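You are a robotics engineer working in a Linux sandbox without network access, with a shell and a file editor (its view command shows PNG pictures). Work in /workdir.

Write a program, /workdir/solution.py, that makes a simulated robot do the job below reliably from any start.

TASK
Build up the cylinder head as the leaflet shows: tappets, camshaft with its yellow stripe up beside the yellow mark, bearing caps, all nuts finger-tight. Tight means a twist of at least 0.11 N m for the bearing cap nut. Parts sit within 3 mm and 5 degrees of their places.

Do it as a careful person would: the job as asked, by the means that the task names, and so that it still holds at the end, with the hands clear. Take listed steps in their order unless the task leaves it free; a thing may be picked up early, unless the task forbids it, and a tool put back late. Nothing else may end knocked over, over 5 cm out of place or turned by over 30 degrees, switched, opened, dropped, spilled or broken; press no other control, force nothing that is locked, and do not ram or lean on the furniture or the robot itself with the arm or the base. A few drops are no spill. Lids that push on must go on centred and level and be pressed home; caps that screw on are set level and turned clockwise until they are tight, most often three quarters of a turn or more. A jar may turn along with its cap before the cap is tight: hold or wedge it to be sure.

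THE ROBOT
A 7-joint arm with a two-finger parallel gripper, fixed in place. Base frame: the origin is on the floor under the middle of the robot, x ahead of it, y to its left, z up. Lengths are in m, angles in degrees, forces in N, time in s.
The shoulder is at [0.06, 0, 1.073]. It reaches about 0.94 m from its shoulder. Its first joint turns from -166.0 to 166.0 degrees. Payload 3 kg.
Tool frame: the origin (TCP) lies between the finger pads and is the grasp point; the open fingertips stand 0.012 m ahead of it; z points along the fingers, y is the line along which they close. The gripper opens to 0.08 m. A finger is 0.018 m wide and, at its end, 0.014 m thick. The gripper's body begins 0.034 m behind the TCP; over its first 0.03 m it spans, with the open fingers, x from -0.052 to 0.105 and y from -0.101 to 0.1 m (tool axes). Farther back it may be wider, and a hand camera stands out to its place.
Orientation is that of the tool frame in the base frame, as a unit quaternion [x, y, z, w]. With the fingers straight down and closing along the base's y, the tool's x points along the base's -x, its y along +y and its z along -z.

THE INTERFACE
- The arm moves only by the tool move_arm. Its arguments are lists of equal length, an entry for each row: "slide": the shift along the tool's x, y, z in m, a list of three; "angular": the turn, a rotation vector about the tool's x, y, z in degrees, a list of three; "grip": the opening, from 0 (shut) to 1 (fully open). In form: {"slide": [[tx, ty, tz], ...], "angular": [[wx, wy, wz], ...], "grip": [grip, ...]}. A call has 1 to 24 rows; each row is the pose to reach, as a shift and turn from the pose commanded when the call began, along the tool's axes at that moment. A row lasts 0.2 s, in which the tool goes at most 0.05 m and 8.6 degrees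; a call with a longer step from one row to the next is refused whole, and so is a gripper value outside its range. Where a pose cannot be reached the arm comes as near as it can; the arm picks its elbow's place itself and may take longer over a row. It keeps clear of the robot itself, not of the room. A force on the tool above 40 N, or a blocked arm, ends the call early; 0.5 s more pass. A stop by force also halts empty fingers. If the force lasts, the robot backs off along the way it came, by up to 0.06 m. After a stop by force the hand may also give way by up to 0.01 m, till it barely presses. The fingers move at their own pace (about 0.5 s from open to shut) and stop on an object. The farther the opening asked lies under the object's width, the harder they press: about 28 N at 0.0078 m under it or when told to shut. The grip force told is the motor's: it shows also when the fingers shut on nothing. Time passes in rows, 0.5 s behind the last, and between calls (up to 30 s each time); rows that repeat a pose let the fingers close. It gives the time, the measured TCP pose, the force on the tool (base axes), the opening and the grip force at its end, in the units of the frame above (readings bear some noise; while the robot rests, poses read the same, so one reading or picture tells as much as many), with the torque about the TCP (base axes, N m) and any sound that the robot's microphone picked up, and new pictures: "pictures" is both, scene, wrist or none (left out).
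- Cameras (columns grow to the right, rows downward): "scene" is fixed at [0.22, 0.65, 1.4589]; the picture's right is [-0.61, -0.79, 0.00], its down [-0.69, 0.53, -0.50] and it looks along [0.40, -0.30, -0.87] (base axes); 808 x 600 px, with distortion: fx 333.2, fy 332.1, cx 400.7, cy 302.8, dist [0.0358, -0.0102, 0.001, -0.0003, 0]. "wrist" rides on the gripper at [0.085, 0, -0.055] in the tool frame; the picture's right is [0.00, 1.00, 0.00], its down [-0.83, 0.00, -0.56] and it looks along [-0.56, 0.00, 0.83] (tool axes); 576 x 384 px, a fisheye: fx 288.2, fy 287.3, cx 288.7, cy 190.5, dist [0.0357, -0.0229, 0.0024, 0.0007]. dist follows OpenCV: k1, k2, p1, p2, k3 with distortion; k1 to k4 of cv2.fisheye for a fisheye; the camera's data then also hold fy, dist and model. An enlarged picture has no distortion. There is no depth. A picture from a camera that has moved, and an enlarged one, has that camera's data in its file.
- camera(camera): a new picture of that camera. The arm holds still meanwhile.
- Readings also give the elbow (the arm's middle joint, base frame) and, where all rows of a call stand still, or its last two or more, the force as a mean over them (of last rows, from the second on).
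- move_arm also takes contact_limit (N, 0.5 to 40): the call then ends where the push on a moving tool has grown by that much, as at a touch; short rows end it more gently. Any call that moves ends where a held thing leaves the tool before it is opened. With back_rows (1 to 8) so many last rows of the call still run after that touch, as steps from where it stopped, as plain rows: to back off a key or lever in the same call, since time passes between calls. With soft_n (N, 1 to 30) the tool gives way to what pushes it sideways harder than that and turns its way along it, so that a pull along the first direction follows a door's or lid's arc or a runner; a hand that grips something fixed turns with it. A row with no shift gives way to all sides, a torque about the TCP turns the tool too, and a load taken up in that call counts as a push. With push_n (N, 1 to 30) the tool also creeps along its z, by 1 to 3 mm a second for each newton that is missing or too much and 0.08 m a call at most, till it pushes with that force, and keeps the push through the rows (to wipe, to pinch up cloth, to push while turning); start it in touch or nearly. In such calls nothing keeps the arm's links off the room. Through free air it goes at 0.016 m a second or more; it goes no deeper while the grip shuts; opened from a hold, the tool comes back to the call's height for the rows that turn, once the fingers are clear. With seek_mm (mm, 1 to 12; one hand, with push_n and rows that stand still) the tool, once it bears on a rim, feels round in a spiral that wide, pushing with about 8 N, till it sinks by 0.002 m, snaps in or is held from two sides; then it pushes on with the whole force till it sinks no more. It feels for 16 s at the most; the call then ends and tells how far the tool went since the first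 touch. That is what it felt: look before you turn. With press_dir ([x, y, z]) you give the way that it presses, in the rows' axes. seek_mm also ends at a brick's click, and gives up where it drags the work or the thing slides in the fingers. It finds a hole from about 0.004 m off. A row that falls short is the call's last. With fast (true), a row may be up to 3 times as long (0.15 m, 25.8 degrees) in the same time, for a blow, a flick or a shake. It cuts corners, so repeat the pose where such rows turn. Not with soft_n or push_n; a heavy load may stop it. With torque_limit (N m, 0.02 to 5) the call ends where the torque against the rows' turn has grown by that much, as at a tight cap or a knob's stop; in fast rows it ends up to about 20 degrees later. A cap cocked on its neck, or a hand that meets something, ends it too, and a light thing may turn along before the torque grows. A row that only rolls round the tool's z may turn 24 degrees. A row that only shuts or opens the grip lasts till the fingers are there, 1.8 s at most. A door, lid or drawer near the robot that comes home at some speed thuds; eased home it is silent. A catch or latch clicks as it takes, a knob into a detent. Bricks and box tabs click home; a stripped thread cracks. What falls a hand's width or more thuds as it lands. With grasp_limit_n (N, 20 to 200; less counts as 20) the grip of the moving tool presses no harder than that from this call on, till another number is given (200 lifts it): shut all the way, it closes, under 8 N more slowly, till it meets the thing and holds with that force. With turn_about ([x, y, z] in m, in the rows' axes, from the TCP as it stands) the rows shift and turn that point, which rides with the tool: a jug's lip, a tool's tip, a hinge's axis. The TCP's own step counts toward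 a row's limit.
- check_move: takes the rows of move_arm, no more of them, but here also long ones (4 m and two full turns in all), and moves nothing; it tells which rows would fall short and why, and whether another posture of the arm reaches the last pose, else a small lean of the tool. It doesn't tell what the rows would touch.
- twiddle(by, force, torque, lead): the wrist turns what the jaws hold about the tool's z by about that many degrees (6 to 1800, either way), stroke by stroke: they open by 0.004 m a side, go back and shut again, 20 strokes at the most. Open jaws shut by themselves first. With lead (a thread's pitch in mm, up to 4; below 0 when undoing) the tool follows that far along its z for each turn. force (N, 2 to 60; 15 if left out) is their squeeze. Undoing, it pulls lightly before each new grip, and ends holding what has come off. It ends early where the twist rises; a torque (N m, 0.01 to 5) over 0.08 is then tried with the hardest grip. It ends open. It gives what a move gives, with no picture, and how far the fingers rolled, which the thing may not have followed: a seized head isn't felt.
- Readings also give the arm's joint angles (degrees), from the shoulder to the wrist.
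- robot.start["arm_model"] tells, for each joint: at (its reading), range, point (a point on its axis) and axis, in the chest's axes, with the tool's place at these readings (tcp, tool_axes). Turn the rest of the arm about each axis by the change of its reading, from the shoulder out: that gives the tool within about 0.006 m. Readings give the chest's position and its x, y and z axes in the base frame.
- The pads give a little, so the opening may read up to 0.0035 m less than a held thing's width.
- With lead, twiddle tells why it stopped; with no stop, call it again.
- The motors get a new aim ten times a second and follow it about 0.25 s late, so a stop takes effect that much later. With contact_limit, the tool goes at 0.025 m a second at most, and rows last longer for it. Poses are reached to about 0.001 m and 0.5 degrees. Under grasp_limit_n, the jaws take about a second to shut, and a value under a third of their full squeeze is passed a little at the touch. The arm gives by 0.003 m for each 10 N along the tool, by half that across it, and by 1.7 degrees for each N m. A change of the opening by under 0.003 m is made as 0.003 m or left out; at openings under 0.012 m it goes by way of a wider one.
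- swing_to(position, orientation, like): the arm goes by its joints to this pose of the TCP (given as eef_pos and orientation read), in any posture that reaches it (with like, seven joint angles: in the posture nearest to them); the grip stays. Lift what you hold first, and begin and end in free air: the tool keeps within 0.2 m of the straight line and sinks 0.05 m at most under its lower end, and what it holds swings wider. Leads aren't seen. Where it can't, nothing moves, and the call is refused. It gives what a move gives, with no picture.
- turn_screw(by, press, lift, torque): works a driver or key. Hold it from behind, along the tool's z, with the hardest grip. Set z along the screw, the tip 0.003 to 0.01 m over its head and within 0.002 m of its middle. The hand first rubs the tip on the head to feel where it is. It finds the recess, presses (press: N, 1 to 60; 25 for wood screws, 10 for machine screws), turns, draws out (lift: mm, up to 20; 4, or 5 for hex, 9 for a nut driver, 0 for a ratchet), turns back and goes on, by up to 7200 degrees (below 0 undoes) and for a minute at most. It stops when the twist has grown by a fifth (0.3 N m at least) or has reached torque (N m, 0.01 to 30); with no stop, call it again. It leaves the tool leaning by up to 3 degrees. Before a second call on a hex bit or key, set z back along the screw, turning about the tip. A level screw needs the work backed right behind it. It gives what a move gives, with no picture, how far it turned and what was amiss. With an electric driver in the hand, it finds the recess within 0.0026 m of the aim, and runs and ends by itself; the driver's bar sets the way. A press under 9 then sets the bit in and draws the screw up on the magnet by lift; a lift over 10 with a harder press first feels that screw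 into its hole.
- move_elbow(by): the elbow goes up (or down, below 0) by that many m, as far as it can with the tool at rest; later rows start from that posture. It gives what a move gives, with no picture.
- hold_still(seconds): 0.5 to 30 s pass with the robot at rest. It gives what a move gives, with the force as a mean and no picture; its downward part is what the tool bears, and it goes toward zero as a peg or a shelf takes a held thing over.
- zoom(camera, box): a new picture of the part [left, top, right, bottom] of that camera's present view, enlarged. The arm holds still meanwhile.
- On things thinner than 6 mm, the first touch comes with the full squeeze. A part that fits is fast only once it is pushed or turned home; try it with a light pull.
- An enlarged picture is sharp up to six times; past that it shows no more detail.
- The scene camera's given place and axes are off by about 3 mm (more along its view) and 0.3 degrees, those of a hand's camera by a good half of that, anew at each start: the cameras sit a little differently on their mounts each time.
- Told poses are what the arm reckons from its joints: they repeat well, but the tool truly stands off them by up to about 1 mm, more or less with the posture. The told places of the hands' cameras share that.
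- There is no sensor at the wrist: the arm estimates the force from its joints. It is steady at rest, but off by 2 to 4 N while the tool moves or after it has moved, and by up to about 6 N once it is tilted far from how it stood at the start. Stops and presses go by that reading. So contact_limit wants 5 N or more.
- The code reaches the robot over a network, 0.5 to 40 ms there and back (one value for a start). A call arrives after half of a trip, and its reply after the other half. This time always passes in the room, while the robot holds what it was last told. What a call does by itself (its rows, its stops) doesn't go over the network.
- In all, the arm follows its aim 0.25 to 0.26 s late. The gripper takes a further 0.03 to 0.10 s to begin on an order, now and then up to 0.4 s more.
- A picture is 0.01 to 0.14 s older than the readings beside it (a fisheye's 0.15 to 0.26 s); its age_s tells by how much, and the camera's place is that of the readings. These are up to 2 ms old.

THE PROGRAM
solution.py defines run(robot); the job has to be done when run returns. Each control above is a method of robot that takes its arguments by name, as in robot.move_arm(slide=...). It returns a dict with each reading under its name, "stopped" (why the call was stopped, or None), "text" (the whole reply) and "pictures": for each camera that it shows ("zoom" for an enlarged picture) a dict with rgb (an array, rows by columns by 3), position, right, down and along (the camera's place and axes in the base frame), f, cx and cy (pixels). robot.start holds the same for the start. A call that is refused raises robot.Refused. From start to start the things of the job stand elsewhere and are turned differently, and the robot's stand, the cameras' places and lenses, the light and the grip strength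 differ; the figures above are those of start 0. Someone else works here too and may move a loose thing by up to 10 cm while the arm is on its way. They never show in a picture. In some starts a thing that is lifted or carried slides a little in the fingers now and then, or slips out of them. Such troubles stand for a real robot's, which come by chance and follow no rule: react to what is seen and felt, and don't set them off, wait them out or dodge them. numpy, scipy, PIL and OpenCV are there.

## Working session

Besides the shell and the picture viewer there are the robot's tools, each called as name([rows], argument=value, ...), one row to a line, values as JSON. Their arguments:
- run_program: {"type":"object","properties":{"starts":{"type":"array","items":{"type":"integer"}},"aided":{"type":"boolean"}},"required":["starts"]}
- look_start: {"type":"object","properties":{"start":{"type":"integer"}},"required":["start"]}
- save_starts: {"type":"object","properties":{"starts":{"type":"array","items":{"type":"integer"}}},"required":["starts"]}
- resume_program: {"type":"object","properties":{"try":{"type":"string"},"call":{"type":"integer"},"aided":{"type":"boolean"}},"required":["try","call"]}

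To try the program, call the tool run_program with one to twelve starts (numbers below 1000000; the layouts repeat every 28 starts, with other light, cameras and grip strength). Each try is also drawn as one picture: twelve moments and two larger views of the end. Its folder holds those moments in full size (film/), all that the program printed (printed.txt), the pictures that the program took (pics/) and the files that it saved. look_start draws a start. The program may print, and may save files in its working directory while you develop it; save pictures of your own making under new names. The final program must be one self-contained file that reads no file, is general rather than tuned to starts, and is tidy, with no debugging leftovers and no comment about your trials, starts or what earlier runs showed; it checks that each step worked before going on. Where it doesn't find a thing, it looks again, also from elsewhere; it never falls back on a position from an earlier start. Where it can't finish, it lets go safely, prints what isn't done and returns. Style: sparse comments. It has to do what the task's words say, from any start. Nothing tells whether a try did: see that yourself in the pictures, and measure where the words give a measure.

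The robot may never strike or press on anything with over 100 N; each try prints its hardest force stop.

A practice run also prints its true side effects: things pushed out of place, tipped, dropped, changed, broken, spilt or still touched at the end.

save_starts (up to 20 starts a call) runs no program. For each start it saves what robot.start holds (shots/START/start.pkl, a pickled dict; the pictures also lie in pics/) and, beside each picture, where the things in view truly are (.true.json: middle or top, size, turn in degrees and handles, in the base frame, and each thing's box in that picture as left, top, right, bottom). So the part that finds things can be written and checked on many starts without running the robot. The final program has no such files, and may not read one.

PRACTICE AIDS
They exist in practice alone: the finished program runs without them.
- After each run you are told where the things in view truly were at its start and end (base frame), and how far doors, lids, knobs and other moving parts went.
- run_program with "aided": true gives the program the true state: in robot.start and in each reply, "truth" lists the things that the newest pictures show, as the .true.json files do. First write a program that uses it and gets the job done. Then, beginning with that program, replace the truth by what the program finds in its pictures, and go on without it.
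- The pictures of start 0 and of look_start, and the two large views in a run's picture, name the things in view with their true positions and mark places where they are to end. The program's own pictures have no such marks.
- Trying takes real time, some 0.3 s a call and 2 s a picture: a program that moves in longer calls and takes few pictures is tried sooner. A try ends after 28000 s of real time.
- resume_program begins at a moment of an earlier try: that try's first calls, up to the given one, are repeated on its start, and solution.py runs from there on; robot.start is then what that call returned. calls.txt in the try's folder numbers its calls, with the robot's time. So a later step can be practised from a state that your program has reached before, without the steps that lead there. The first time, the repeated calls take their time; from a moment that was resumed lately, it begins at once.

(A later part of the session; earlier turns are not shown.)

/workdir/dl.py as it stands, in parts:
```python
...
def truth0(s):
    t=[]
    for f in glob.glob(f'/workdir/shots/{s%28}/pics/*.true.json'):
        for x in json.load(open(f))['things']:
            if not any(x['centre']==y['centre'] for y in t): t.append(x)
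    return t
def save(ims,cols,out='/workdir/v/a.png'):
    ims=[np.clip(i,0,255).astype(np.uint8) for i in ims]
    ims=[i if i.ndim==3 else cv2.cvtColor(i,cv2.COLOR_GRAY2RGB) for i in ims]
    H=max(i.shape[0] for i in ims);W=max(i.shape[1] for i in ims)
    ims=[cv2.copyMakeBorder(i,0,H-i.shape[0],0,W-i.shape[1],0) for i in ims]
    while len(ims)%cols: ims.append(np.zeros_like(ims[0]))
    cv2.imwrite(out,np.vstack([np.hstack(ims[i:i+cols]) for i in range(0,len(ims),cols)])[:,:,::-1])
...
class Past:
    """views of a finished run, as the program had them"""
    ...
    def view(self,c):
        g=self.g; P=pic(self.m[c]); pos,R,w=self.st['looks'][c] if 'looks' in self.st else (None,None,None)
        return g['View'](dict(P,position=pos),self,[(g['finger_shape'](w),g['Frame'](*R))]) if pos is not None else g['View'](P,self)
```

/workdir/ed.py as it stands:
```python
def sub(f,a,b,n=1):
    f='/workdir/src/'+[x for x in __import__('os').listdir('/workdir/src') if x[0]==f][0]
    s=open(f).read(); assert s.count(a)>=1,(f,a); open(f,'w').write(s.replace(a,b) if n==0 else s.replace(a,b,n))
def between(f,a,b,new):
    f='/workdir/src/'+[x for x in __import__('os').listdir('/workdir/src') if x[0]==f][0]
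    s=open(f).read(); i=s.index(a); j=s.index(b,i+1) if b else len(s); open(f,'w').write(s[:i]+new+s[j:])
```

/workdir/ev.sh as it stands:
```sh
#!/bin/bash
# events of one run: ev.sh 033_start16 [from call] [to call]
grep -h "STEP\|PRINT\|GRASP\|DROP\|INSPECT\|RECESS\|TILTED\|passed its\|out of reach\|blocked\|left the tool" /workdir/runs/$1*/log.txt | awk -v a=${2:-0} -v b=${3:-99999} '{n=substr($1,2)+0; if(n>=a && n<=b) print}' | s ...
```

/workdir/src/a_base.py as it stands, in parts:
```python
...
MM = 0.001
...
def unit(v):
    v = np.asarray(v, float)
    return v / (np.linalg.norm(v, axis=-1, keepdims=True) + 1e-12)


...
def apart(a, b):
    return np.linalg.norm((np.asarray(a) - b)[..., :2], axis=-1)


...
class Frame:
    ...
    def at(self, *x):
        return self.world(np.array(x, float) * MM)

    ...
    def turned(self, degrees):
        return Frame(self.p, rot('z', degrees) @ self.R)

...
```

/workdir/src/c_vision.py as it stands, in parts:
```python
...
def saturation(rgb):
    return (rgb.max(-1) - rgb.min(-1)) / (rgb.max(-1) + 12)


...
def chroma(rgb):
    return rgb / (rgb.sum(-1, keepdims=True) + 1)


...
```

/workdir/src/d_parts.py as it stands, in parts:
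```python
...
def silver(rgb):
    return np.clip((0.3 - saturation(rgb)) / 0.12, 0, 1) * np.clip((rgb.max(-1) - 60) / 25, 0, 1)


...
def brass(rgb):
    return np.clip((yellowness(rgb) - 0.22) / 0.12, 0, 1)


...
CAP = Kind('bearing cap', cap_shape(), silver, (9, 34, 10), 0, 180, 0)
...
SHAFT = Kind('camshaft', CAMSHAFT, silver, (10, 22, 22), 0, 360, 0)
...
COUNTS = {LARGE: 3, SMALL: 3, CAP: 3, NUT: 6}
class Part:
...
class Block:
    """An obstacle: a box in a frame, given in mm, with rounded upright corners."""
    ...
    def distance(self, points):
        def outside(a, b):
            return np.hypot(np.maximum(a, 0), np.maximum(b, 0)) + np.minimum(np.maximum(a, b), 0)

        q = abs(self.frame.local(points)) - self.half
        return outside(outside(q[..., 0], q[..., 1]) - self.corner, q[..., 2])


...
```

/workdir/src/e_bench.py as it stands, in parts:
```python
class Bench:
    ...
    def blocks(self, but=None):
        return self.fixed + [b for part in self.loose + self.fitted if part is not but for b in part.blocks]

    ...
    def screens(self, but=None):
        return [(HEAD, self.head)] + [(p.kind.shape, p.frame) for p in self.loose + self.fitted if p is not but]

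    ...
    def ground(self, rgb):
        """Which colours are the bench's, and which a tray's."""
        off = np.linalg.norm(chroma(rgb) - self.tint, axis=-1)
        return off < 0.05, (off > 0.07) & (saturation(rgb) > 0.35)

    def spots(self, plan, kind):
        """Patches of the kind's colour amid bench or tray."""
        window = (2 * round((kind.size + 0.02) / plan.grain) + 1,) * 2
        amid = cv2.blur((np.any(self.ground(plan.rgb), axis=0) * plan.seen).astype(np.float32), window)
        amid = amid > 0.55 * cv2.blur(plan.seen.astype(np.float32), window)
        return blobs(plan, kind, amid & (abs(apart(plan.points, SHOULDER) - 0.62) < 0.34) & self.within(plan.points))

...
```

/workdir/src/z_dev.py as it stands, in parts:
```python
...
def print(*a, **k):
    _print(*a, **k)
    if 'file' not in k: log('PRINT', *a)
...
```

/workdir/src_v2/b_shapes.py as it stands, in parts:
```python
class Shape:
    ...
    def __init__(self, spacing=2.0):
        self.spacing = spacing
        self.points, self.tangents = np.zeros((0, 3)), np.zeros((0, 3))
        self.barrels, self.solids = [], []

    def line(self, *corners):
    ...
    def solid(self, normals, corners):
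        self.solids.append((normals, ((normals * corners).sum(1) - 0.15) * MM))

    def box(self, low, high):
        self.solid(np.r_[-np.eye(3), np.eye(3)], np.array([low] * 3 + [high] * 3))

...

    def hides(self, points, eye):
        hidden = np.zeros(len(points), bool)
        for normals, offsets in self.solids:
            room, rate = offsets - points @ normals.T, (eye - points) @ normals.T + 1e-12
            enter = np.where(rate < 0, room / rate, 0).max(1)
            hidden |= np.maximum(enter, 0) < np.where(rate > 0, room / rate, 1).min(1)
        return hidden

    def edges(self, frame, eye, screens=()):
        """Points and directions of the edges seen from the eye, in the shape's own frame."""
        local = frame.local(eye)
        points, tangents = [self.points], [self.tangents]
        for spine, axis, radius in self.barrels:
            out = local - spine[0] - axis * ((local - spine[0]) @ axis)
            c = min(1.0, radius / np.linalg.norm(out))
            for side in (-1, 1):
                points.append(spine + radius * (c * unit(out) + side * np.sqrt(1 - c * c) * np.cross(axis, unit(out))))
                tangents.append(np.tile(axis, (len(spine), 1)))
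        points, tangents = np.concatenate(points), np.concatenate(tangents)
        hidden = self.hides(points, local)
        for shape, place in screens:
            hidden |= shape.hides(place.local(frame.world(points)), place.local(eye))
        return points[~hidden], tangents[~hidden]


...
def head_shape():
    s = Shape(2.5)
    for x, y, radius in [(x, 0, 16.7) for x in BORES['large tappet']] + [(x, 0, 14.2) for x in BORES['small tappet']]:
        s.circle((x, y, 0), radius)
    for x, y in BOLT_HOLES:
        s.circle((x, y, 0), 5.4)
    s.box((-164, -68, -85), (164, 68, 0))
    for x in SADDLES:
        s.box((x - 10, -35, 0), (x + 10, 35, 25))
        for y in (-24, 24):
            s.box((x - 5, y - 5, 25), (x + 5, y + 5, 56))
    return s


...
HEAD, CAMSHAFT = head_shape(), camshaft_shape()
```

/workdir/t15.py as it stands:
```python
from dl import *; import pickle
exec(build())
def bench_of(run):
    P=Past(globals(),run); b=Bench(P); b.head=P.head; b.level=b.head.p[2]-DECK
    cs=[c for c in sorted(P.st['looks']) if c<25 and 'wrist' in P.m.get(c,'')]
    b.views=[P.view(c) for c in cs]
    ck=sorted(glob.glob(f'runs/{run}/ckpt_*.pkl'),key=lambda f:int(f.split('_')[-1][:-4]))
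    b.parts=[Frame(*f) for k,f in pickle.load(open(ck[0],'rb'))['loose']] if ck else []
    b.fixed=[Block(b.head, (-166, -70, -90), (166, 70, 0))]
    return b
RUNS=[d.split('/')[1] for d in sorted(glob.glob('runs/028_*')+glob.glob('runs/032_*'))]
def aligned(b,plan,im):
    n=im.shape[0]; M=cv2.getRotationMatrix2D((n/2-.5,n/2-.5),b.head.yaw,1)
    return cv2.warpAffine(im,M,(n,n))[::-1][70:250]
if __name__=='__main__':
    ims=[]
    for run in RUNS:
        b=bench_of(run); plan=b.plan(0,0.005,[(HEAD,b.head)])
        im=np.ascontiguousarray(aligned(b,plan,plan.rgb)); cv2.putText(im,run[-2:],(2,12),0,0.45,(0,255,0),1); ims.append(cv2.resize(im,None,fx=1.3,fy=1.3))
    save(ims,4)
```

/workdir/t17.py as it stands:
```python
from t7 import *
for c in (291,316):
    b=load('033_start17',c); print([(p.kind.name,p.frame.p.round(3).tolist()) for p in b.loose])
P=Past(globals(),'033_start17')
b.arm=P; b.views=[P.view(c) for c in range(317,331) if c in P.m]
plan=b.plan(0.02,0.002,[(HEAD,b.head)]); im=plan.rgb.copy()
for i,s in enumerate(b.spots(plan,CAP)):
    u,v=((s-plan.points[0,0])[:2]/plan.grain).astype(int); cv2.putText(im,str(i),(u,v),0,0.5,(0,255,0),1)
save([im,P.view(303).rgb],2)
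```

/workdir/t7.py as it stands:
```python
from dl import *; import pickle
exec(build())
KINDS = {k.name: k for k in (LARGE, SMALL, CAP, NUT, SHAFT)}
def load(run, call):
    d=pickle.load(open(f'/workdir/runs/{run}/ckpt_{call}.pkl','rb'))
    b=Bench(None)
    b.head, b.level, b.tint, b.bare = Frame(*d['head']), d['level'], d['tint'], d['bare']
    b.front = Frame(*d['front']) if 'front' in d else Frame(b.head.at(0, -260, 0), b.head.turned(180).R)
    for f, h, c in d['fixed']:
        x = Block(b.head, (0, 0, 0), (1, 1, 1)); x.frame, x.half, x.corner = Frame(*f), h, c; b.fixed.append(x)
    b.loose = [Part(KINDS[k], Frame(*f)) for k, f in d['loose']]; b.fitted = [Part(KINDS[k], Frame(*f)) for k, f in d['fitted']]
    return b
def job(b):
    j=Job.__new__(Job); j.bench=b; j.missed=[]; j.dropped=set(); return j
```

```bash
cd /workdir && cp -r src src_v3 && ./ev.sh 033_start17 0 420 170 | head -70; python3 t17.py
```

```text
[31] INSPECT [0.108, 0.768] [] missing [0, 0, 3, 6]
[33] INSPECT [0.441, 0.66] [] missing [0, 0, 3, 6]
[35] INSPECT [0.552, 0.547] [] missing [0, 0, 1, 6]
[37] INSPECT [0.18, 0.455] [] missing [0, 0, 1, 6]
[39] INSPECT [0.391, 0.32] [] missing [0, 0, 0, 0]
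[39] STEP 0 large 1 ['large', -129] call 39
[41] GRASP large [50.0, 722.0, 757.0] lies 0 final True tilt 0 askew 0 shift 0.0 w 33.0 room 16.4 err [-0.4, 0.2, 0.0] yaw 4.0 tt 0
[48] DROP large 0.094
[48] PRINT large 1: a large slipped out of the fingers
[51] INSPECT [0.05, 0.722] ['large'] missing [0, 0, 0, 0]
[53] GRASP large [147.0, 739.0, 757.0] lies 0 final True tilt 0 askew 0 shift 0.0 w 33.0 room 16.5 err [0.0, -0.1, 0.0] yaw 4.0 tt 0
[58] RECESS large 3.9 err [0.5, 0.0, 0.5] yaw 4.0 tt 0
[59]   mv 14  [0.1516, 0.7372, 0.9298] F [-0.6, -0.3, 2.1] Mz -0.13 w 0.0 19.8 j7 -86.7 elb 1.24 STOP stopped in row 5: the held thing left the tool; the commanded pose i
[59] PRINT large 1: a large slipped out of the fingers
[62] INSPECT [0.152, 0.737] ['large'] missing [0, 0, 0, 0]
[64] GRASP large [154.0, 734.0, 757.0] lies 0 final True tilt 0 askew 0 shift 0.0 w 33.0 room 19.6 err [0.2, -0.5, 0.0] yaw -1.0 tt 0
[69] RECESS large 2.7 err [-0.3, 0.1, 0.4] yaw -1.0 tt 0
[77] STEP 1 large 2 ['large', -29] call 77
[79] GRASP large [72.0, 719.0, 757.0] lies 0 final True tilt 0 askew 0 shift 0.0 w 33.0 room 13.8 err [0.0, -0.4, 0.0] yaw -4.0 tt 0
[84] RECESS large 2.5 err [0.9, -0.7, 1.2] yaw -4.0 tt 0
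[91] STEP 2 large 3 ['large', 71] call 91
[94] GRASP large [125.0, 835.0, 757.0] lies 0 final False tilt 20 askew 0 shift 0.0 w 33.0 room 15.3 err [0.4, 0.1, 0.0] yaw 4.0 tt 0
[106] GRASP large [42.0, 598.0, 753.0] lies 0 final True tilt 0 askew 0 shift 0.0 w 33.0 room 18.3 err [-0.0, 0.1, 0.0] yaw 2.0 tt 0
[111] RECESS large 1.0 err [0.6, -0.1, 0.7] yaw 2.0 tt 0
[118] STEP 3 small 1 ['small', -71] call 118
[120] GRASP small [109.0, 682.0, 757.0] lies 0 final True tilt 0 askew 0 shift 0.0 w 28.0 room 22.0 err [0.3, 0.0, 0.0] yaw 4.0 tt 0
[125]   mv 15  [0.1597, 0.6743, 0.9295] F [1.4, 0.4, 0.5] Mz -0.04 w 0.0 22.1 j7 -79.6 elb 1.29 STOP stopped in row 6: the held thing left the tool; the commanded pose is
[125] PRINT small 1: a small slipped out of the fingers
[128] INSPECT [0.16, 0.674] ['small'] missing [0, 0, 0, 0]
[130] GRASP small [117.0, 659.0, 757.0] lies 0 final True tilt 0 askew 0 shift 0.0 w 28.0 room 15.0 err [0.2, -0.1, 0.0] yaw -4.0 tt 0
[135] RECESS small 2.6 err [0.1, -0.4, 0.9] yaw -4.0 tt 0
[143] STEP 4 small 2 ['small', 29] call 143
[145] GRASP small [87.0, 779.0, 757.0] lies 0 final True tilt 0 askew 0 shift 0.0 w 28.0 room 38.0 err [-0.4, 0.2, 0.0] yaw 4.0 tt 0
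[152] DROP small 0.063
[152] PRINT small 2: a small slipped out of the fingers
[155] TILTED small black [0.039, 0.703, 0.758] -75.0 90
[155] INSPECT [0.087, 0.779] ['small'] missing [0, 0, 0, 0]
[157] GRASP small [38.0, 702.0, 758.0] lies 90 final False tilt -20 askew 20 shift 0.0 w 28.0 room 45.3 err [-0.5, -0.6, 0.0] yaw -0.5 tt 90
[163] TILTED small black [0.041, 0.597, 0.786] -133.0 20
[169] GRASP small [31.0, 596.0, 753.0] lies 0 final True tilt 0 askew 0 shift 0.0 w 28.0 room 42.8 err [0.4, 0.0, 0.0] yaw -5.0 tt 0
[174] RECESS small 3.9 err [1.1, -0.2, 0.5] yaw 5.0 tt 0
[181] STEP 5 small 3 ['small', 129] call 181
[183] GRASP small [185.0, 795.0, 757.0] lies 0 final False tilt 10 askew 0 shift 0.0 w 28.0 room 50.0 err [0.6, -0.0, 0.0] yaw 4.0 tt 0
[187]   mv 5  [0.1843, 0.7955, 0.7953] F [0.4, 1.2, -0.1] Mz -0.41 w 0.0 22.1 j7 -134.8 elb 1.12 STOP stopped in row 5: the held thing left the tool; the commanded pose i
[187] PRINT small 3: a small slipped out of the fingers
[191] INSPECT [0.184, 0.796] ['small'] missing [0, 0, 0, 0]
[193] GRASP small [179.0, 789.0, 757.0] lies 0 final False tilt 10 askew 0 shift 0.0 w 28.0 room 50.0 err [0.5, 0.2, 0.0] yaw 1.0 tt 0
[198]   mv 5  [0.1797, 0.7897, 0.8881] F [1.2, 0.9, -0.2] Mz -0.19 w 0.0 21.9 j7 -115.4 elb 1.17 STOP stopped in row 5: the held thing left the tool; the commanded pose i
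[198] PRINT small 3: a small slipped out of the fingers
[201] TILTED small black [0.267, 0.821, 0.754] -63.0 90
[201] INSPECT [0.18, 0.79] ['small'] missing [0, 0, 0, 0]
[204] GRASP small [267.0, 821.0, 755.0] lies 87 final False tilt 30 askew 67 shift 0.0 w 28.0 room 25.0 err [-0.1, -0.2, 1.4] yaw 0.5 tt 90
[211] TILTED small black [0.722, 0.329, 0.781] -69.0 110
[217] TILTED small black [0.723, 0.33, 0.754] -100.0 90
[217] GRASP small [724.0, 330.0, 755.0] lies 94 final False tilt -10 askew 34 shift 0.0 w 28.0 room 50.0 err [1.3, -0.1, 1.0] yaw -1.9 tt 90
[223] TILTED small black [0.722, 0.328, 0.782] -56.0 150
[229] TILTED small black [0.705, 0.328, 0.753] -30.0 180
[231] INSPECT [0.722, 0.328] ['small'] missing [0, 0, 0, 0]
[233] GRASP small [705.0, 328.0, 753.0] lies 0 final True tilt 0 askew 0 shift 0.0 w 28.0 room 47.3 err [-0.3, -0.2, 0.0] yaw 0.0 tt 180
[238] TILTED small black [0.704, 0.328, 0.783] -30.0 180
[238] RECESS small 35.8 err [0.5, -0.7, 0.3] yaw -0.0 tt 180
[240] TILTED small black [0.722, 0.328, 0.783] -19.0 130
[246] TILTED small black [0.71, 0.336, 0.754] 36.0 90
[246] GRASP small [710.0, 336.0, 754.0] lies 90 final False tilt -20 askew 20 shift 0.0 w 28.0 room 50.0 err [-0.3, -0.3, 0.0] yaw -0.3 tt 90
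[252] TILTED small black [0.722, 0.328, 0.785] 115.0 20
[258] GRASP small [713.0, 334.0, 753.0] lies 0 final True tilt 0 askew 0 shift 0.0 w 28.0 room 50.0 err [-0.3, -0.7, 0.0] yaw -3.0 tt 0
[263] RECESS small 2.9 err [0.7, -0.9, 1.2] yaw -2.0 tt 0
[270] STEP 6 camshaft () call 270
[291] STEP 7 cap 1 [0] call 291
[293] GRASP cap [563.0, 311.0, 754.0] lies 0 final True tilt 0 askew 0 shift 0.0 w 68.0 room 16.4 err [0.0, 0.4, 0.0] yaw 0.0 tt 0
[('bearing cap', [0.468, 0.626, 0.75]), ('bearing cap', [0.538, 0.555, 0.75]), ('nut', [0.482, 0.21, 0.75]), ('bearing cap', [0.564, 0.311, 0.754]), ('nut', [0.514, 0.249, 0.75]), ('nut', [0.44, 0.244, 0.75]), ('nut', [0.556, 0.215, 0.75]), ('nut', [0.524, 0.176, 0.75]), ('nut', [0.472, 0.283, 0.75])]
[('bearing cap', [0.468, 0.626, 0.75]), ('bearing cap', [0.538, 0.555, 0.75]), ('nut', [0.472, 0.283, 0.75]), ('nut', [0.514, 0.249, 0.75])]
```

View /workdir/v/a.png

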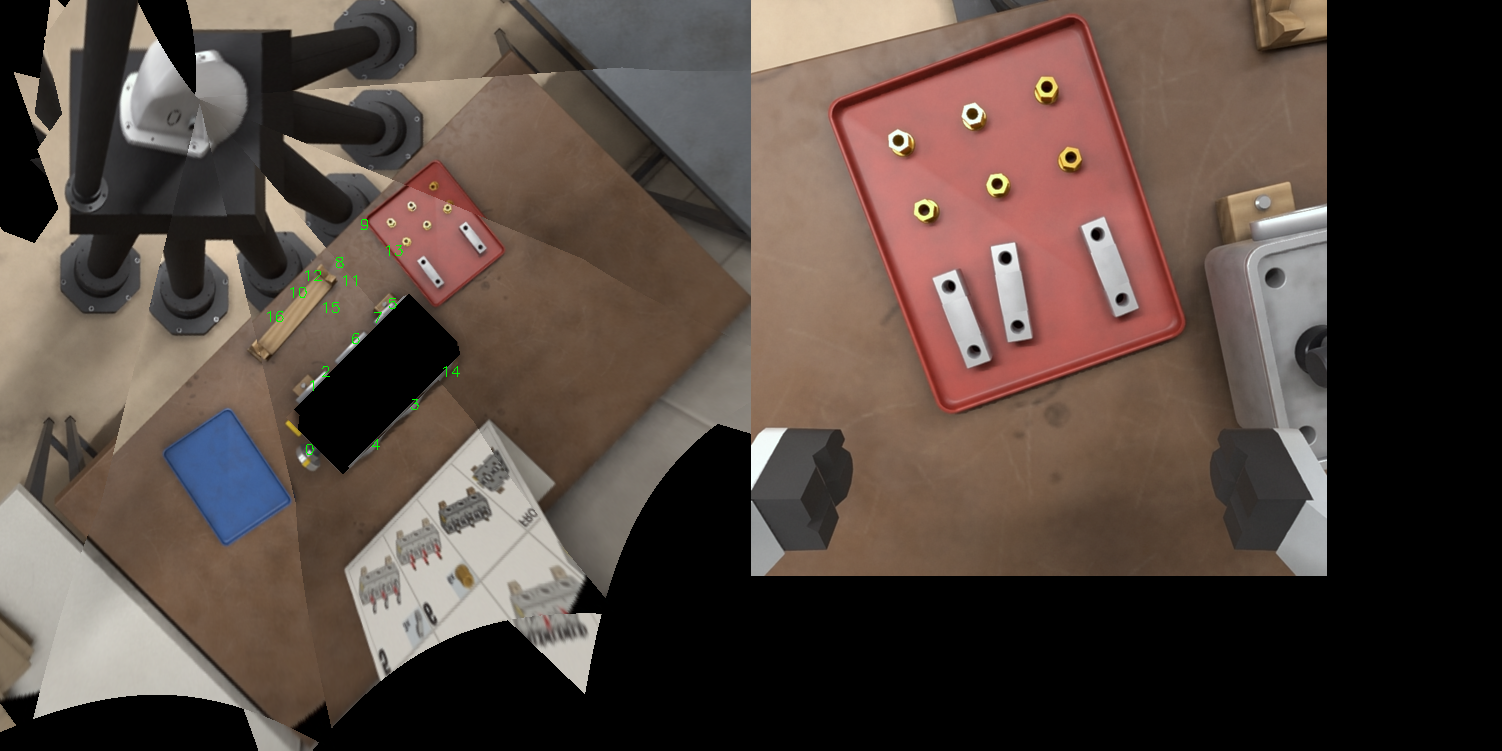

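```bash
cd /workdir && cat > t18.py <<'E'
from t7 import *
b=load('033_start17',316)
P=Past(globals(),'033_start17')
b.arm=P; b.views=[P.view(c) for c in range(317,331) if c in P.m]
plan=b.plan(0.02,0.002,[(HEAD,b.head)])
v=P.view(303)
def show(rgb):
    g=b.ground(rgb); return np.dstack([g[1],g[0],g[0]*0])*255
print(b.tint, chroma(v.rgb[150,200]), chroma(v.rgb[450,300]))
save([show(plan.rgb),show(v.rgb),silver(plan.rgb)*255,brass(v.rgb)*255],4)
E
python3 t18.py
```

```text
[0.411461   0.32463637 0.2619912 ] [0.46522915 0.2745352  0.25780866] [0.4100534  0.32651478 0.26012442]
```

View /workdir/v/a.png

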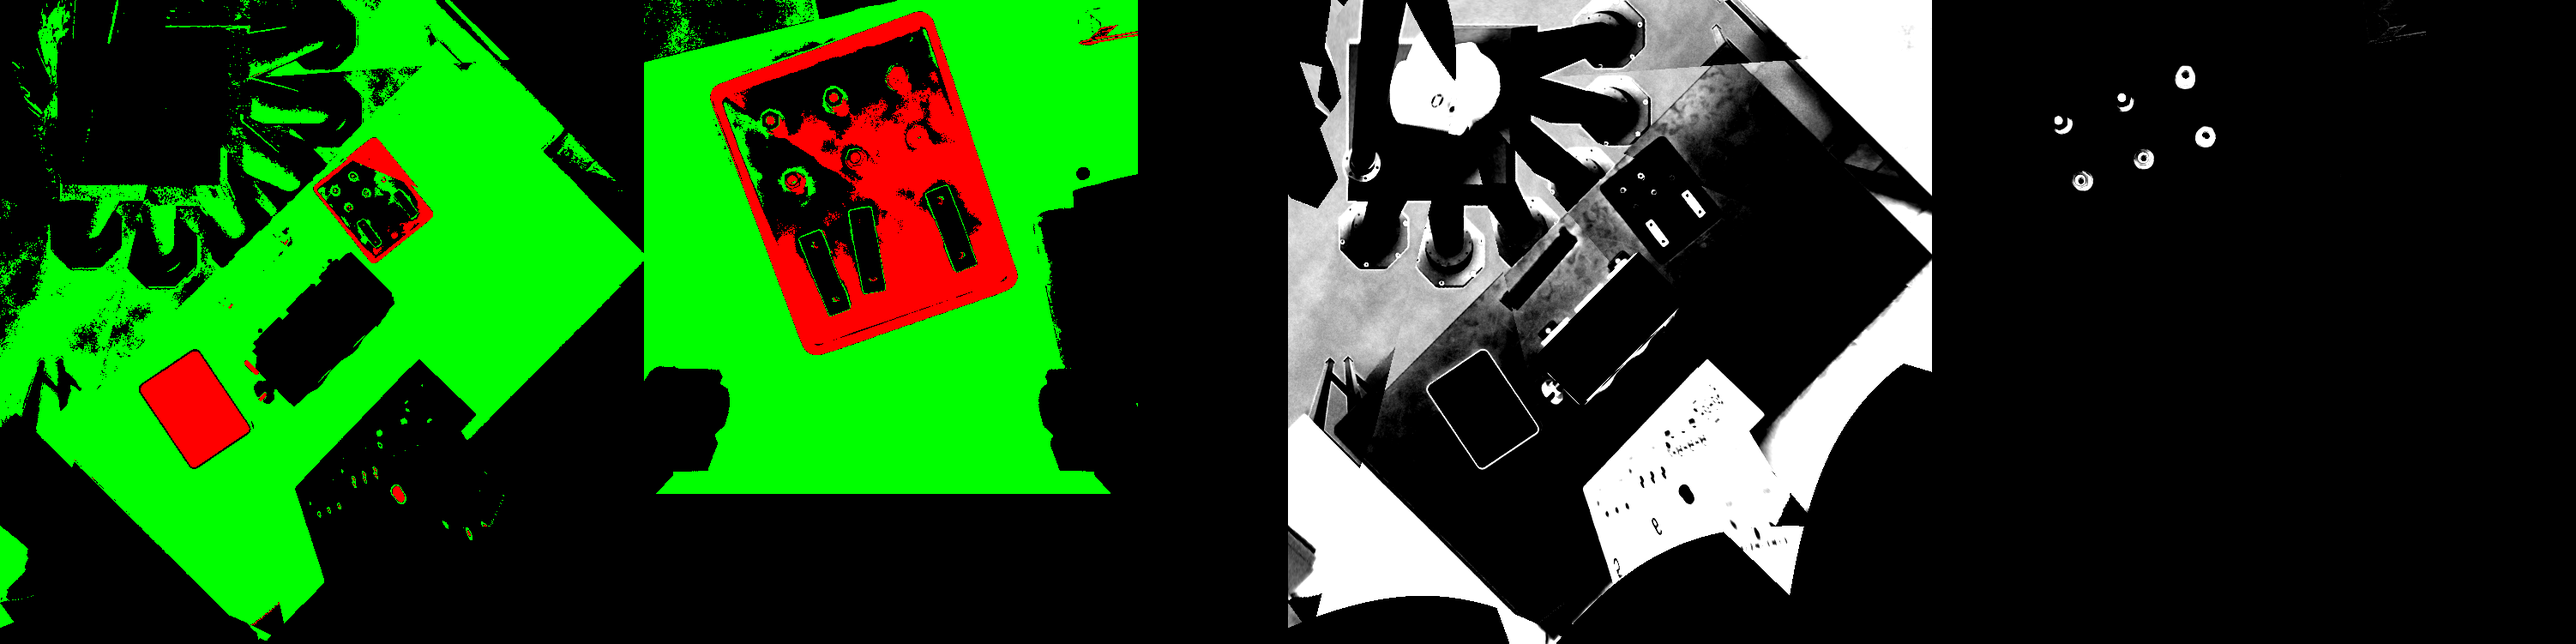

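```bash
cd /workdir && cat > t19.py <<'E'
from t15 import *
RUNS=[d.split('/')[1] for d in sorted(glob.glob('runs/024_*')+glob.glob('runs/028_*')+glob.glob('runs/032_*')+glob.glob('runs/033_*'))]
ims=[]
for run in RUNS:
    try: b=bench_of(run)
    except Exception as e: print(run,repr(e)); continue
    plan=b.plan(0,0.005,[(HEAD,b.head)])
    gap = b.fixed[0].distance(plan.points)
    tint = np.median(chroma(plan.rgb[plan.seen & (gap > 0.03) & (gap < 0.15)]), axis=0)
    c=chroma(plan.rgb)
    red=np.clip((c[...,0]-c[...,1:].max(-1))/0.25,0,1)
    off=np.linalg.norm(c-tint,axis=-1)
    f=lambda im: np.ascontiguousarray(aligned(b,plan,im.astype(np.float32)))[20:150,30:270]
    a=f(plan.rgb); cv2.putText(a,run[-2:],(2,12),0,0.45,(0,255,0),1)
    ims.append(a)
    print(run,tint.round(3))
save(ims,6)
E
python3 t19.py; python3 - <<'E'
import json
t=json.load(open('/workdir/shots/17/pics/'+[f for f in __import__('os').listdir('/workdir/shots/17/pics') if 'scene.true' in f][0]))
for x in t['things']:
    if not any(k in x['name'] for k in ('tappet','cap')): print(x)
E
```

```text
024_start0 [0.399 0.326 0.271]
024_start1 [0.392 0.324 0.281]
024_start2 [0.403 0.325 0.269]
024_start3 [0.402 0.324 0.269]
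024_start4 [0.404 0.325 0.267]
024_start5 [0.391 0.324 0.282]
024_start7 [0.41  0.324 0.261]
024_start8 [0.407 0.326 0.263]
028_start10 [0.397 0.325 0.276]
028_start12 [0.4   0.325 0.271]
028_start13 [0.392 0.326 0.279]
028_start14 [0.4   0.325 0.271]
028_start15 [0.397 0.325 0.274]
028_start16 [0.402 0.325 0.27 ]
028_start17 [0.413 0.324 0.261]
028_start18 [0.401 0.324 0.27 ]
028_start19 [0.392 0.324 0.28 ]
028_start20 [0.402 0.325 0.269]
032_start21 [0.4   0.325 0.271]
032_start22 [0.4   0.323 0.271]
032_start23 [0.405 0.324 0.267]
032_start24 [0.398 0.326 0.273]
032_start25 [0.406 0.325 0.266]
032_start26 [0.409 0.325 0.262]
033_start16 [0.401 0.325 0.271]
033_start17 [0.411 0.325 0.262]
033_start20 [0.402 0.323 0.27 ]
033_start22 [0.4   0.324 0.271]
033_start24 [0.398 0.327 0.272]
033_start26 [0.41  0.324 0.261]
{'name': 'camshaft', 'centre': [0.237, 0.438, 0.769], 'size': [0.325, 0.044, 0.044], 'yaw': -49.0, 'tilt': 0, 'foot_top_z': [0.747, 0.791], 'box': [240, 306, 321, 338]}
```

View /workdir/v/a.png

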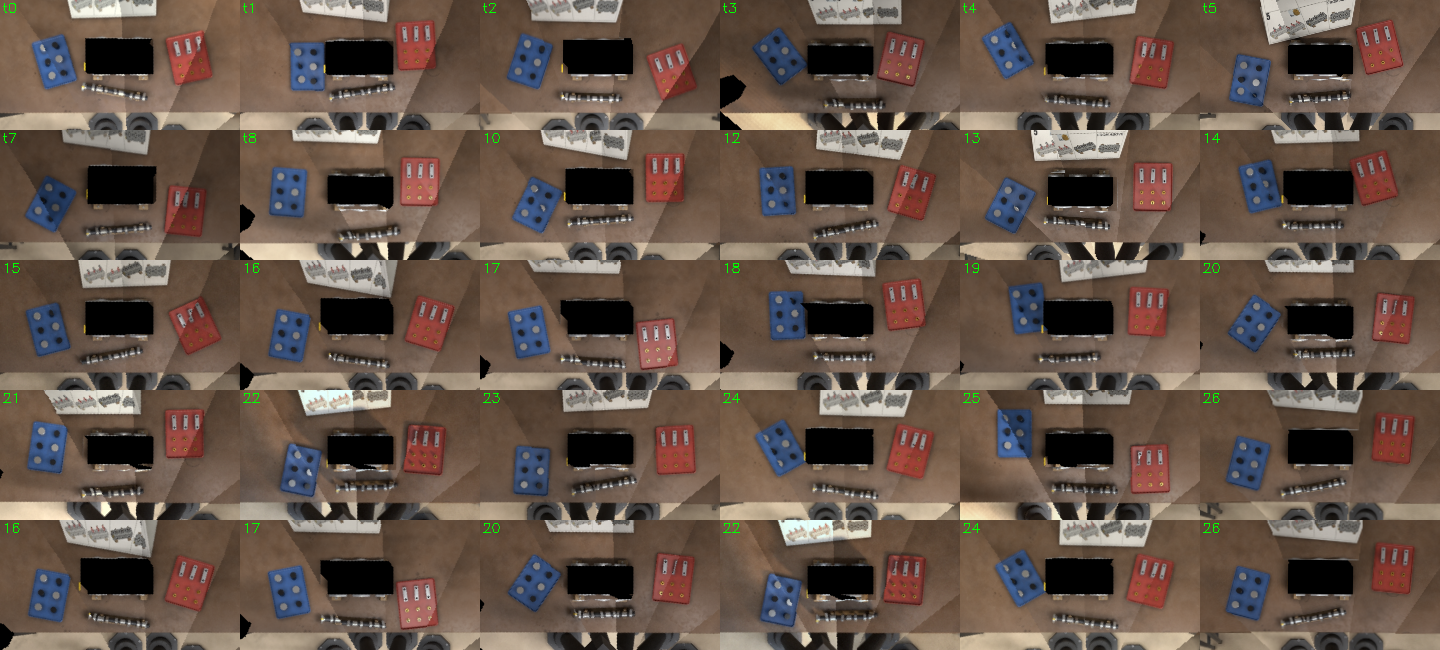

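```bash
cd /workdir && cat ed.py && python3 - <<'E'
from ed import *
sub('e','''        off = np.linalg.norm(chroma(rgb) - self.tint, axis=-1)
        return off < 0.05, (off > 0.07) & (saturation(rgb) > 0.35)
''','''        off = chroma(rgb) - self.tint
        tray = (off[..., 1] < -0.022) | (off[..., 2] > 0.14)
        return ~tray & (np.linalg.norm(off, axis=-1) < 0.065), tray & (rgb.max(-1) > 35)
''')
sub('b','''    s.box((-164, -68, -85), (164, 68, 0))
''','''    s.box((-164, -68, -85), (164, 68, 0))
    s.box((-135, -84, -85), (135, 84, -10))
''')
E
cat > t20.py <<'E'
from t15 import *
import re,sys
NAMES = {'large tappet': 'large silver tappet', 'small tappet': 'small black tappet', 'bearing cap': 'bearing cap', 'nut': 'bearing cap nut', 'camshaft': 'camshaft'}
RUNS=[d.split('/')[1] for d in sorted(glob.glob('runs/024_*')+glob.glob('runs/028_*')+glob.glob('runs/032_*')+glob.glob('runs/033_*'))]
def prep(run):
    b=bench_of(run); P=b.arm
    ck=sorted(glob.glob(f'runs/{run}/ckpt_*.pkl'),key=lambda f:int(f.split('_')[-1][:-4]))
    d=pickle.load(open(ck[0],'rb')); b.first=int(ck[0].split('_')[-1][:-4])
    b.fixed=[]
    for f, h, c in d['fixed']:
        x = Block(b.head, (0, 0, 0), (1, 1, 1)); x.frame, x.half, x.corner = Frame(*f), h, c; b.fixed.append(x)
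    b.tint=d['tint']; b.front=Frame(b.head.at(0, -260, 0), b.head.turned(180).R)
    b.loose=[Part(SHAFT,Frame(*f)) for k,f in d['loose'] if k=='camshaft']
    b.truth=truth0(int(run.split('start')[1]))
    return b
def dist(b,kind,p):
    return min([apart(x['centre'],p) for x in b.truth if x['name']==NAMES[kind.name]]+[9])
if __name__=='__main__':
  for run in RUNS:
    b=prep(run); out=[]
    for kind in COUNTS:
        sp=b.spots(b.plan(2*kind.half[2],0.002,b.screens()),kind)
        sp=[p for p in sp if all(x.distance(p)>0.004 for x in b.blocks())]
        out.append(''.join('T' if dist(b,kind,p)<0.025 else '.' for p in sp[:14])+f"/{sum(x['name']==NAMES[kind.name] for x in b.truth)}")
    print(run,' '.join(o.ljust(17) for o in out))
E
time python3 t20.py
```

```text
def sub(f,a,b,n=1):
    f='/workdir/src/'+[x for x in __import__('os').listdir('/workdir/src') if x[0]==f][0]
    s=open(f).read(); assert s.count(a)>=1,(f,a); open(f,'w').write(s.replace(a,b) if n==0 else s.replace(a,b,n))
def between(f,a,b,new):
    f='/workdir/src/'+[x for x in __import__('os').listdir('/workdir/src') if x[0]==f][0]
    s=open(f).read(); i=s.index(a); j=s.index(b,i+1) if b else len(s); open(f,'w').write(s[:i]+new+s[j:])
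Still running in the background as job /tmp/bash_jobs.1000/1407e04fdbab (pid 7789).
```

```bash
cat /tmp/bash_jobs.1000/1407e04fdbab/stdout | tail -32; cat /tmp/bash_jobs.1000/1407e04fdbab/stderr; top -bn1 | head -12
```

```text
def sub(f,a,b,n=1):
    f='/workdir/src/'+[x for x in __import__('os').listdir('/workdir/src') if x[0]==f][0]
    s=open(f).read(); assert s.count(a)>=1,(f,a); open(f,'w').write(s.replace(a,b) if n==0 else s.replace(a,b,n))
def between(f,a,b,new):
    f='/workdir/src/'+[x for x in __import__('os').listdir('/workdir/src') if x[0]==f][0]
    s=open(f).read(); i=s.index(a); j=s.index(b,i+1) if b else len(s); open(f,'w').write(s[:i]+new+s[j:])
top - 14:40:22 up 11:05,  0 users,  load average: 1.99, 1.80, 1.02
Tasks: 82 total, 2 running, 80 sleep, 0 d-sleep, 0 stopped, 0 zombie
%Cpu(s): 97.6 us,  2.4 sy,  0.0 ni,  0.0 id,  0.0 wa,  0.0 hi,  0.0 si,  0.0 st 
MiB Mem :   3984.7 total,   3220.5 free,    599.7 used,    396.8 buff/cache     
MiB Swap:      0.0 total,      0.0 free,      0.0 used.   3385.0 avail Mem 

  PID USER      PR  NI    VIRT    RES    SHR S  %CPU  %MEM     TIME+ COMMAND
 7794 agent     20   0  759584 330868  49432 R 198.3   8.1  18:51.86 python3.13
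    1 root      10 -10   66028  14024  10044 S   0.0   0.3   1:54.21 process_a+
    2 root      20   0       0      0      0 S   0.0   0.0   0:00.00 kthreadd
    3 root      20   0       0      0      0 S   0.0   0.0   0:00.00 pool_work+
    4 root       0 -20       0      0      0 I   0.0   0.0   0:00.00 kworker/R+
```

```bash
cd /workdir && kill -- -$(cat /tmp/bash_jobs.1000/1407e04fdbab/pid); python3 - <<'E'
from ed import *
sub('b','''        self.barrels, self.solids = [], []
''','''        self.barrels, self.solids, self.radius = [], [], 0.0
''')
sub('b','''        self.solids.append((normals, ((normals * corners).sum(1) - 0.15) * MM))
''','''        self.solids.append((normals, ((normals * corners).sum(1) - 0.15) * MM))
        self.radius = max(self.radius, np.linalg.norm(abs(corners).max(0)) * MM)
''')
between('b','    def hides(','    def edges(','''    def hides(self, points, eye):
        hidden = np.zeros(len(points), bool)
        near = np.linalg.norm(np.cross(unit(points - eye), eye), axis=1) < self.radius
        points = points[near]
        for normals, offsets in self.solids if near.any() else ():
            room, rate = offsets - points @ normals.T, (eye - points) @ normals.T + 1e-12
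            enter = np.where(rate < 0, room / rate, 0).max(1)
            hidden[near] |= np.maximum(enter, 0) < np.where(rate > 0, room / rate, 1).min(1)
        return hidden

''')
E
export OMP_NUM_THREADS=1 OPENBLAS_NUM_THREADS=1; cat > /tmp/p.py <<'E'
import cProfile,pstats,sys
sys.path.insert(0,'/workdir')
from t20 import *
b=prep(RUNS[0])
cProfile.run('b.spots(b.plan(0.02,0.002,b.screens()),CAP)','/tmp/prof')
pstats.Stats('/tmp/prof').sort_stats('tottime').print_stats(8)
E
python3 /tmp/p.py | tail -16
```

```text
         3632 function calls in 2.021 seconds

   Ordered by: internal time
   List reduced from 127 to 8 due to restriction <8>

   ncalls  tottime  percall  cumtime  percall filename:lineno(function)
      348    1.057    0.003    1.057    0.003 {method 'reduce' of 'numpy.ufunc' objects}
       18    0.418    0.023    1.248    0.069 <string>:328(hides)
        6    0.124    0.021    0.262    0.044 <string>:144(project)
       43    0.066    0.002    0.066    0.002 <string>:98(local)
        6    0.058    0.010    1.685    0.281 <string>:156(sample)
        1    0.034    0.034    1.822    1.822 <string>:537(__init__)
        6    0.026    0.004    0.026    0.004 {remap}
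```

```bash
cd /workdir && echo 'export OMP_NUM_THREADS=1 OPENBLAS_NUM_THREADS=1' > env.sh && . ./env.sh && sed -i '1i import os; os.environ.setdefault("OPENBLAS_NUM_THREADS","1"); os.environ.setdefault("OMP_NUM_THREADS","1")' dl.py && sed -i 's/^  for run in RUNS:/  for run in RUNS[int(sys.argv[1])::2]:/' t20.py && time (python3 t20.py 0 > /tmp/o0 & python3 t20.py 1 > /tmp/o1; wait); sort /tmp/o0 /tmp/o1
```

```text
024_start0 TTT.........../3  TTT.../3          ...TTTT......./3  TTTTTT../6       
024_start1 TTT.........../3  TTT........./3    ...TTT......../3  TTTTTT../6       
024_start2 TTT.........../3  TTT..../3         ...TTT......../3  TTTTTT../6       
024_start3 TTT.........../3  TTT.........../3  ...TTT......../3  TTTTTT/6         
024_start4 TTT.........../3  TTT.........../3  ...TTT......../3  TTTTTT../6       
024_start5 TTT.........../3  TT.T........../3  ...TTT......../3  .TTTTTT/6        
024_start7 TT..T........./3  TTT.........../3  ..TT.T......../3  TTTTTT/6         
024_start8 TTT.........../3  TTT.........../3  ...TTT......../3  TTTT.TT/6        
028_start10 TTT.........../3  TTT....../3       ...TTT......../3  TTTTTT../6       
028_start12 TTT.........../3  TTT..../3         ...TTT......../3  TTTTTT../6       
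028_start13 TTT.........../3  TTT.........../3  ....TTT......./3  TTTTTT/6         
028_start14 TTT.........../3  TTT.........../3  ...TT.T......./3  TTTTT../5        
028_start15 TTT.........../3  TTT.........../3  ...TTT......../3  TTTTTT../6       
028_start16 TTT........../3   TTT......./3      ...TTT....../3    TTTTT.T./6       
028_start17 TTT.........../3  TTT...../3        ...TTT......../3  TTTTT/6          
028_start18 TTT.........../3  TTT....../3       ...TTT...../3     TTTTTT/6         
028_start19 TTT.........../3  TTT.........../3  ...TTT......../3  TTTTTT../6       
028_start20 TTT.........../3  TTT.........../3  ....TTT......./3  TTTTTT/6         Traceback (most recent call last):
  File "/workdir/t20.py", line 20, in <module>
    b=prep(run); out=[]
  File "/workdir/t20.py", line 8, in prep
    d=pickle.load(open(ck[0],'rb')); b.first=int(ck[0].split('_')[-1][:-4])
                       ~~^^^
IndexError: list index out of range
Traceback (most recent call last):
  File "/workdir/t20.py", line 20, in <module>
    b=prep(run); out=[]
  File "/workdir/t20.py", line 8, in prep
    d=pickle.load(open(ck[0],'rb')); b.first=int(ck[0].split('_')[-1][:-4])
                       ~~^^^
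IndexError: list index out of range

real	1m22.785s
user	2m38.581s
sys	0m3.557s
```

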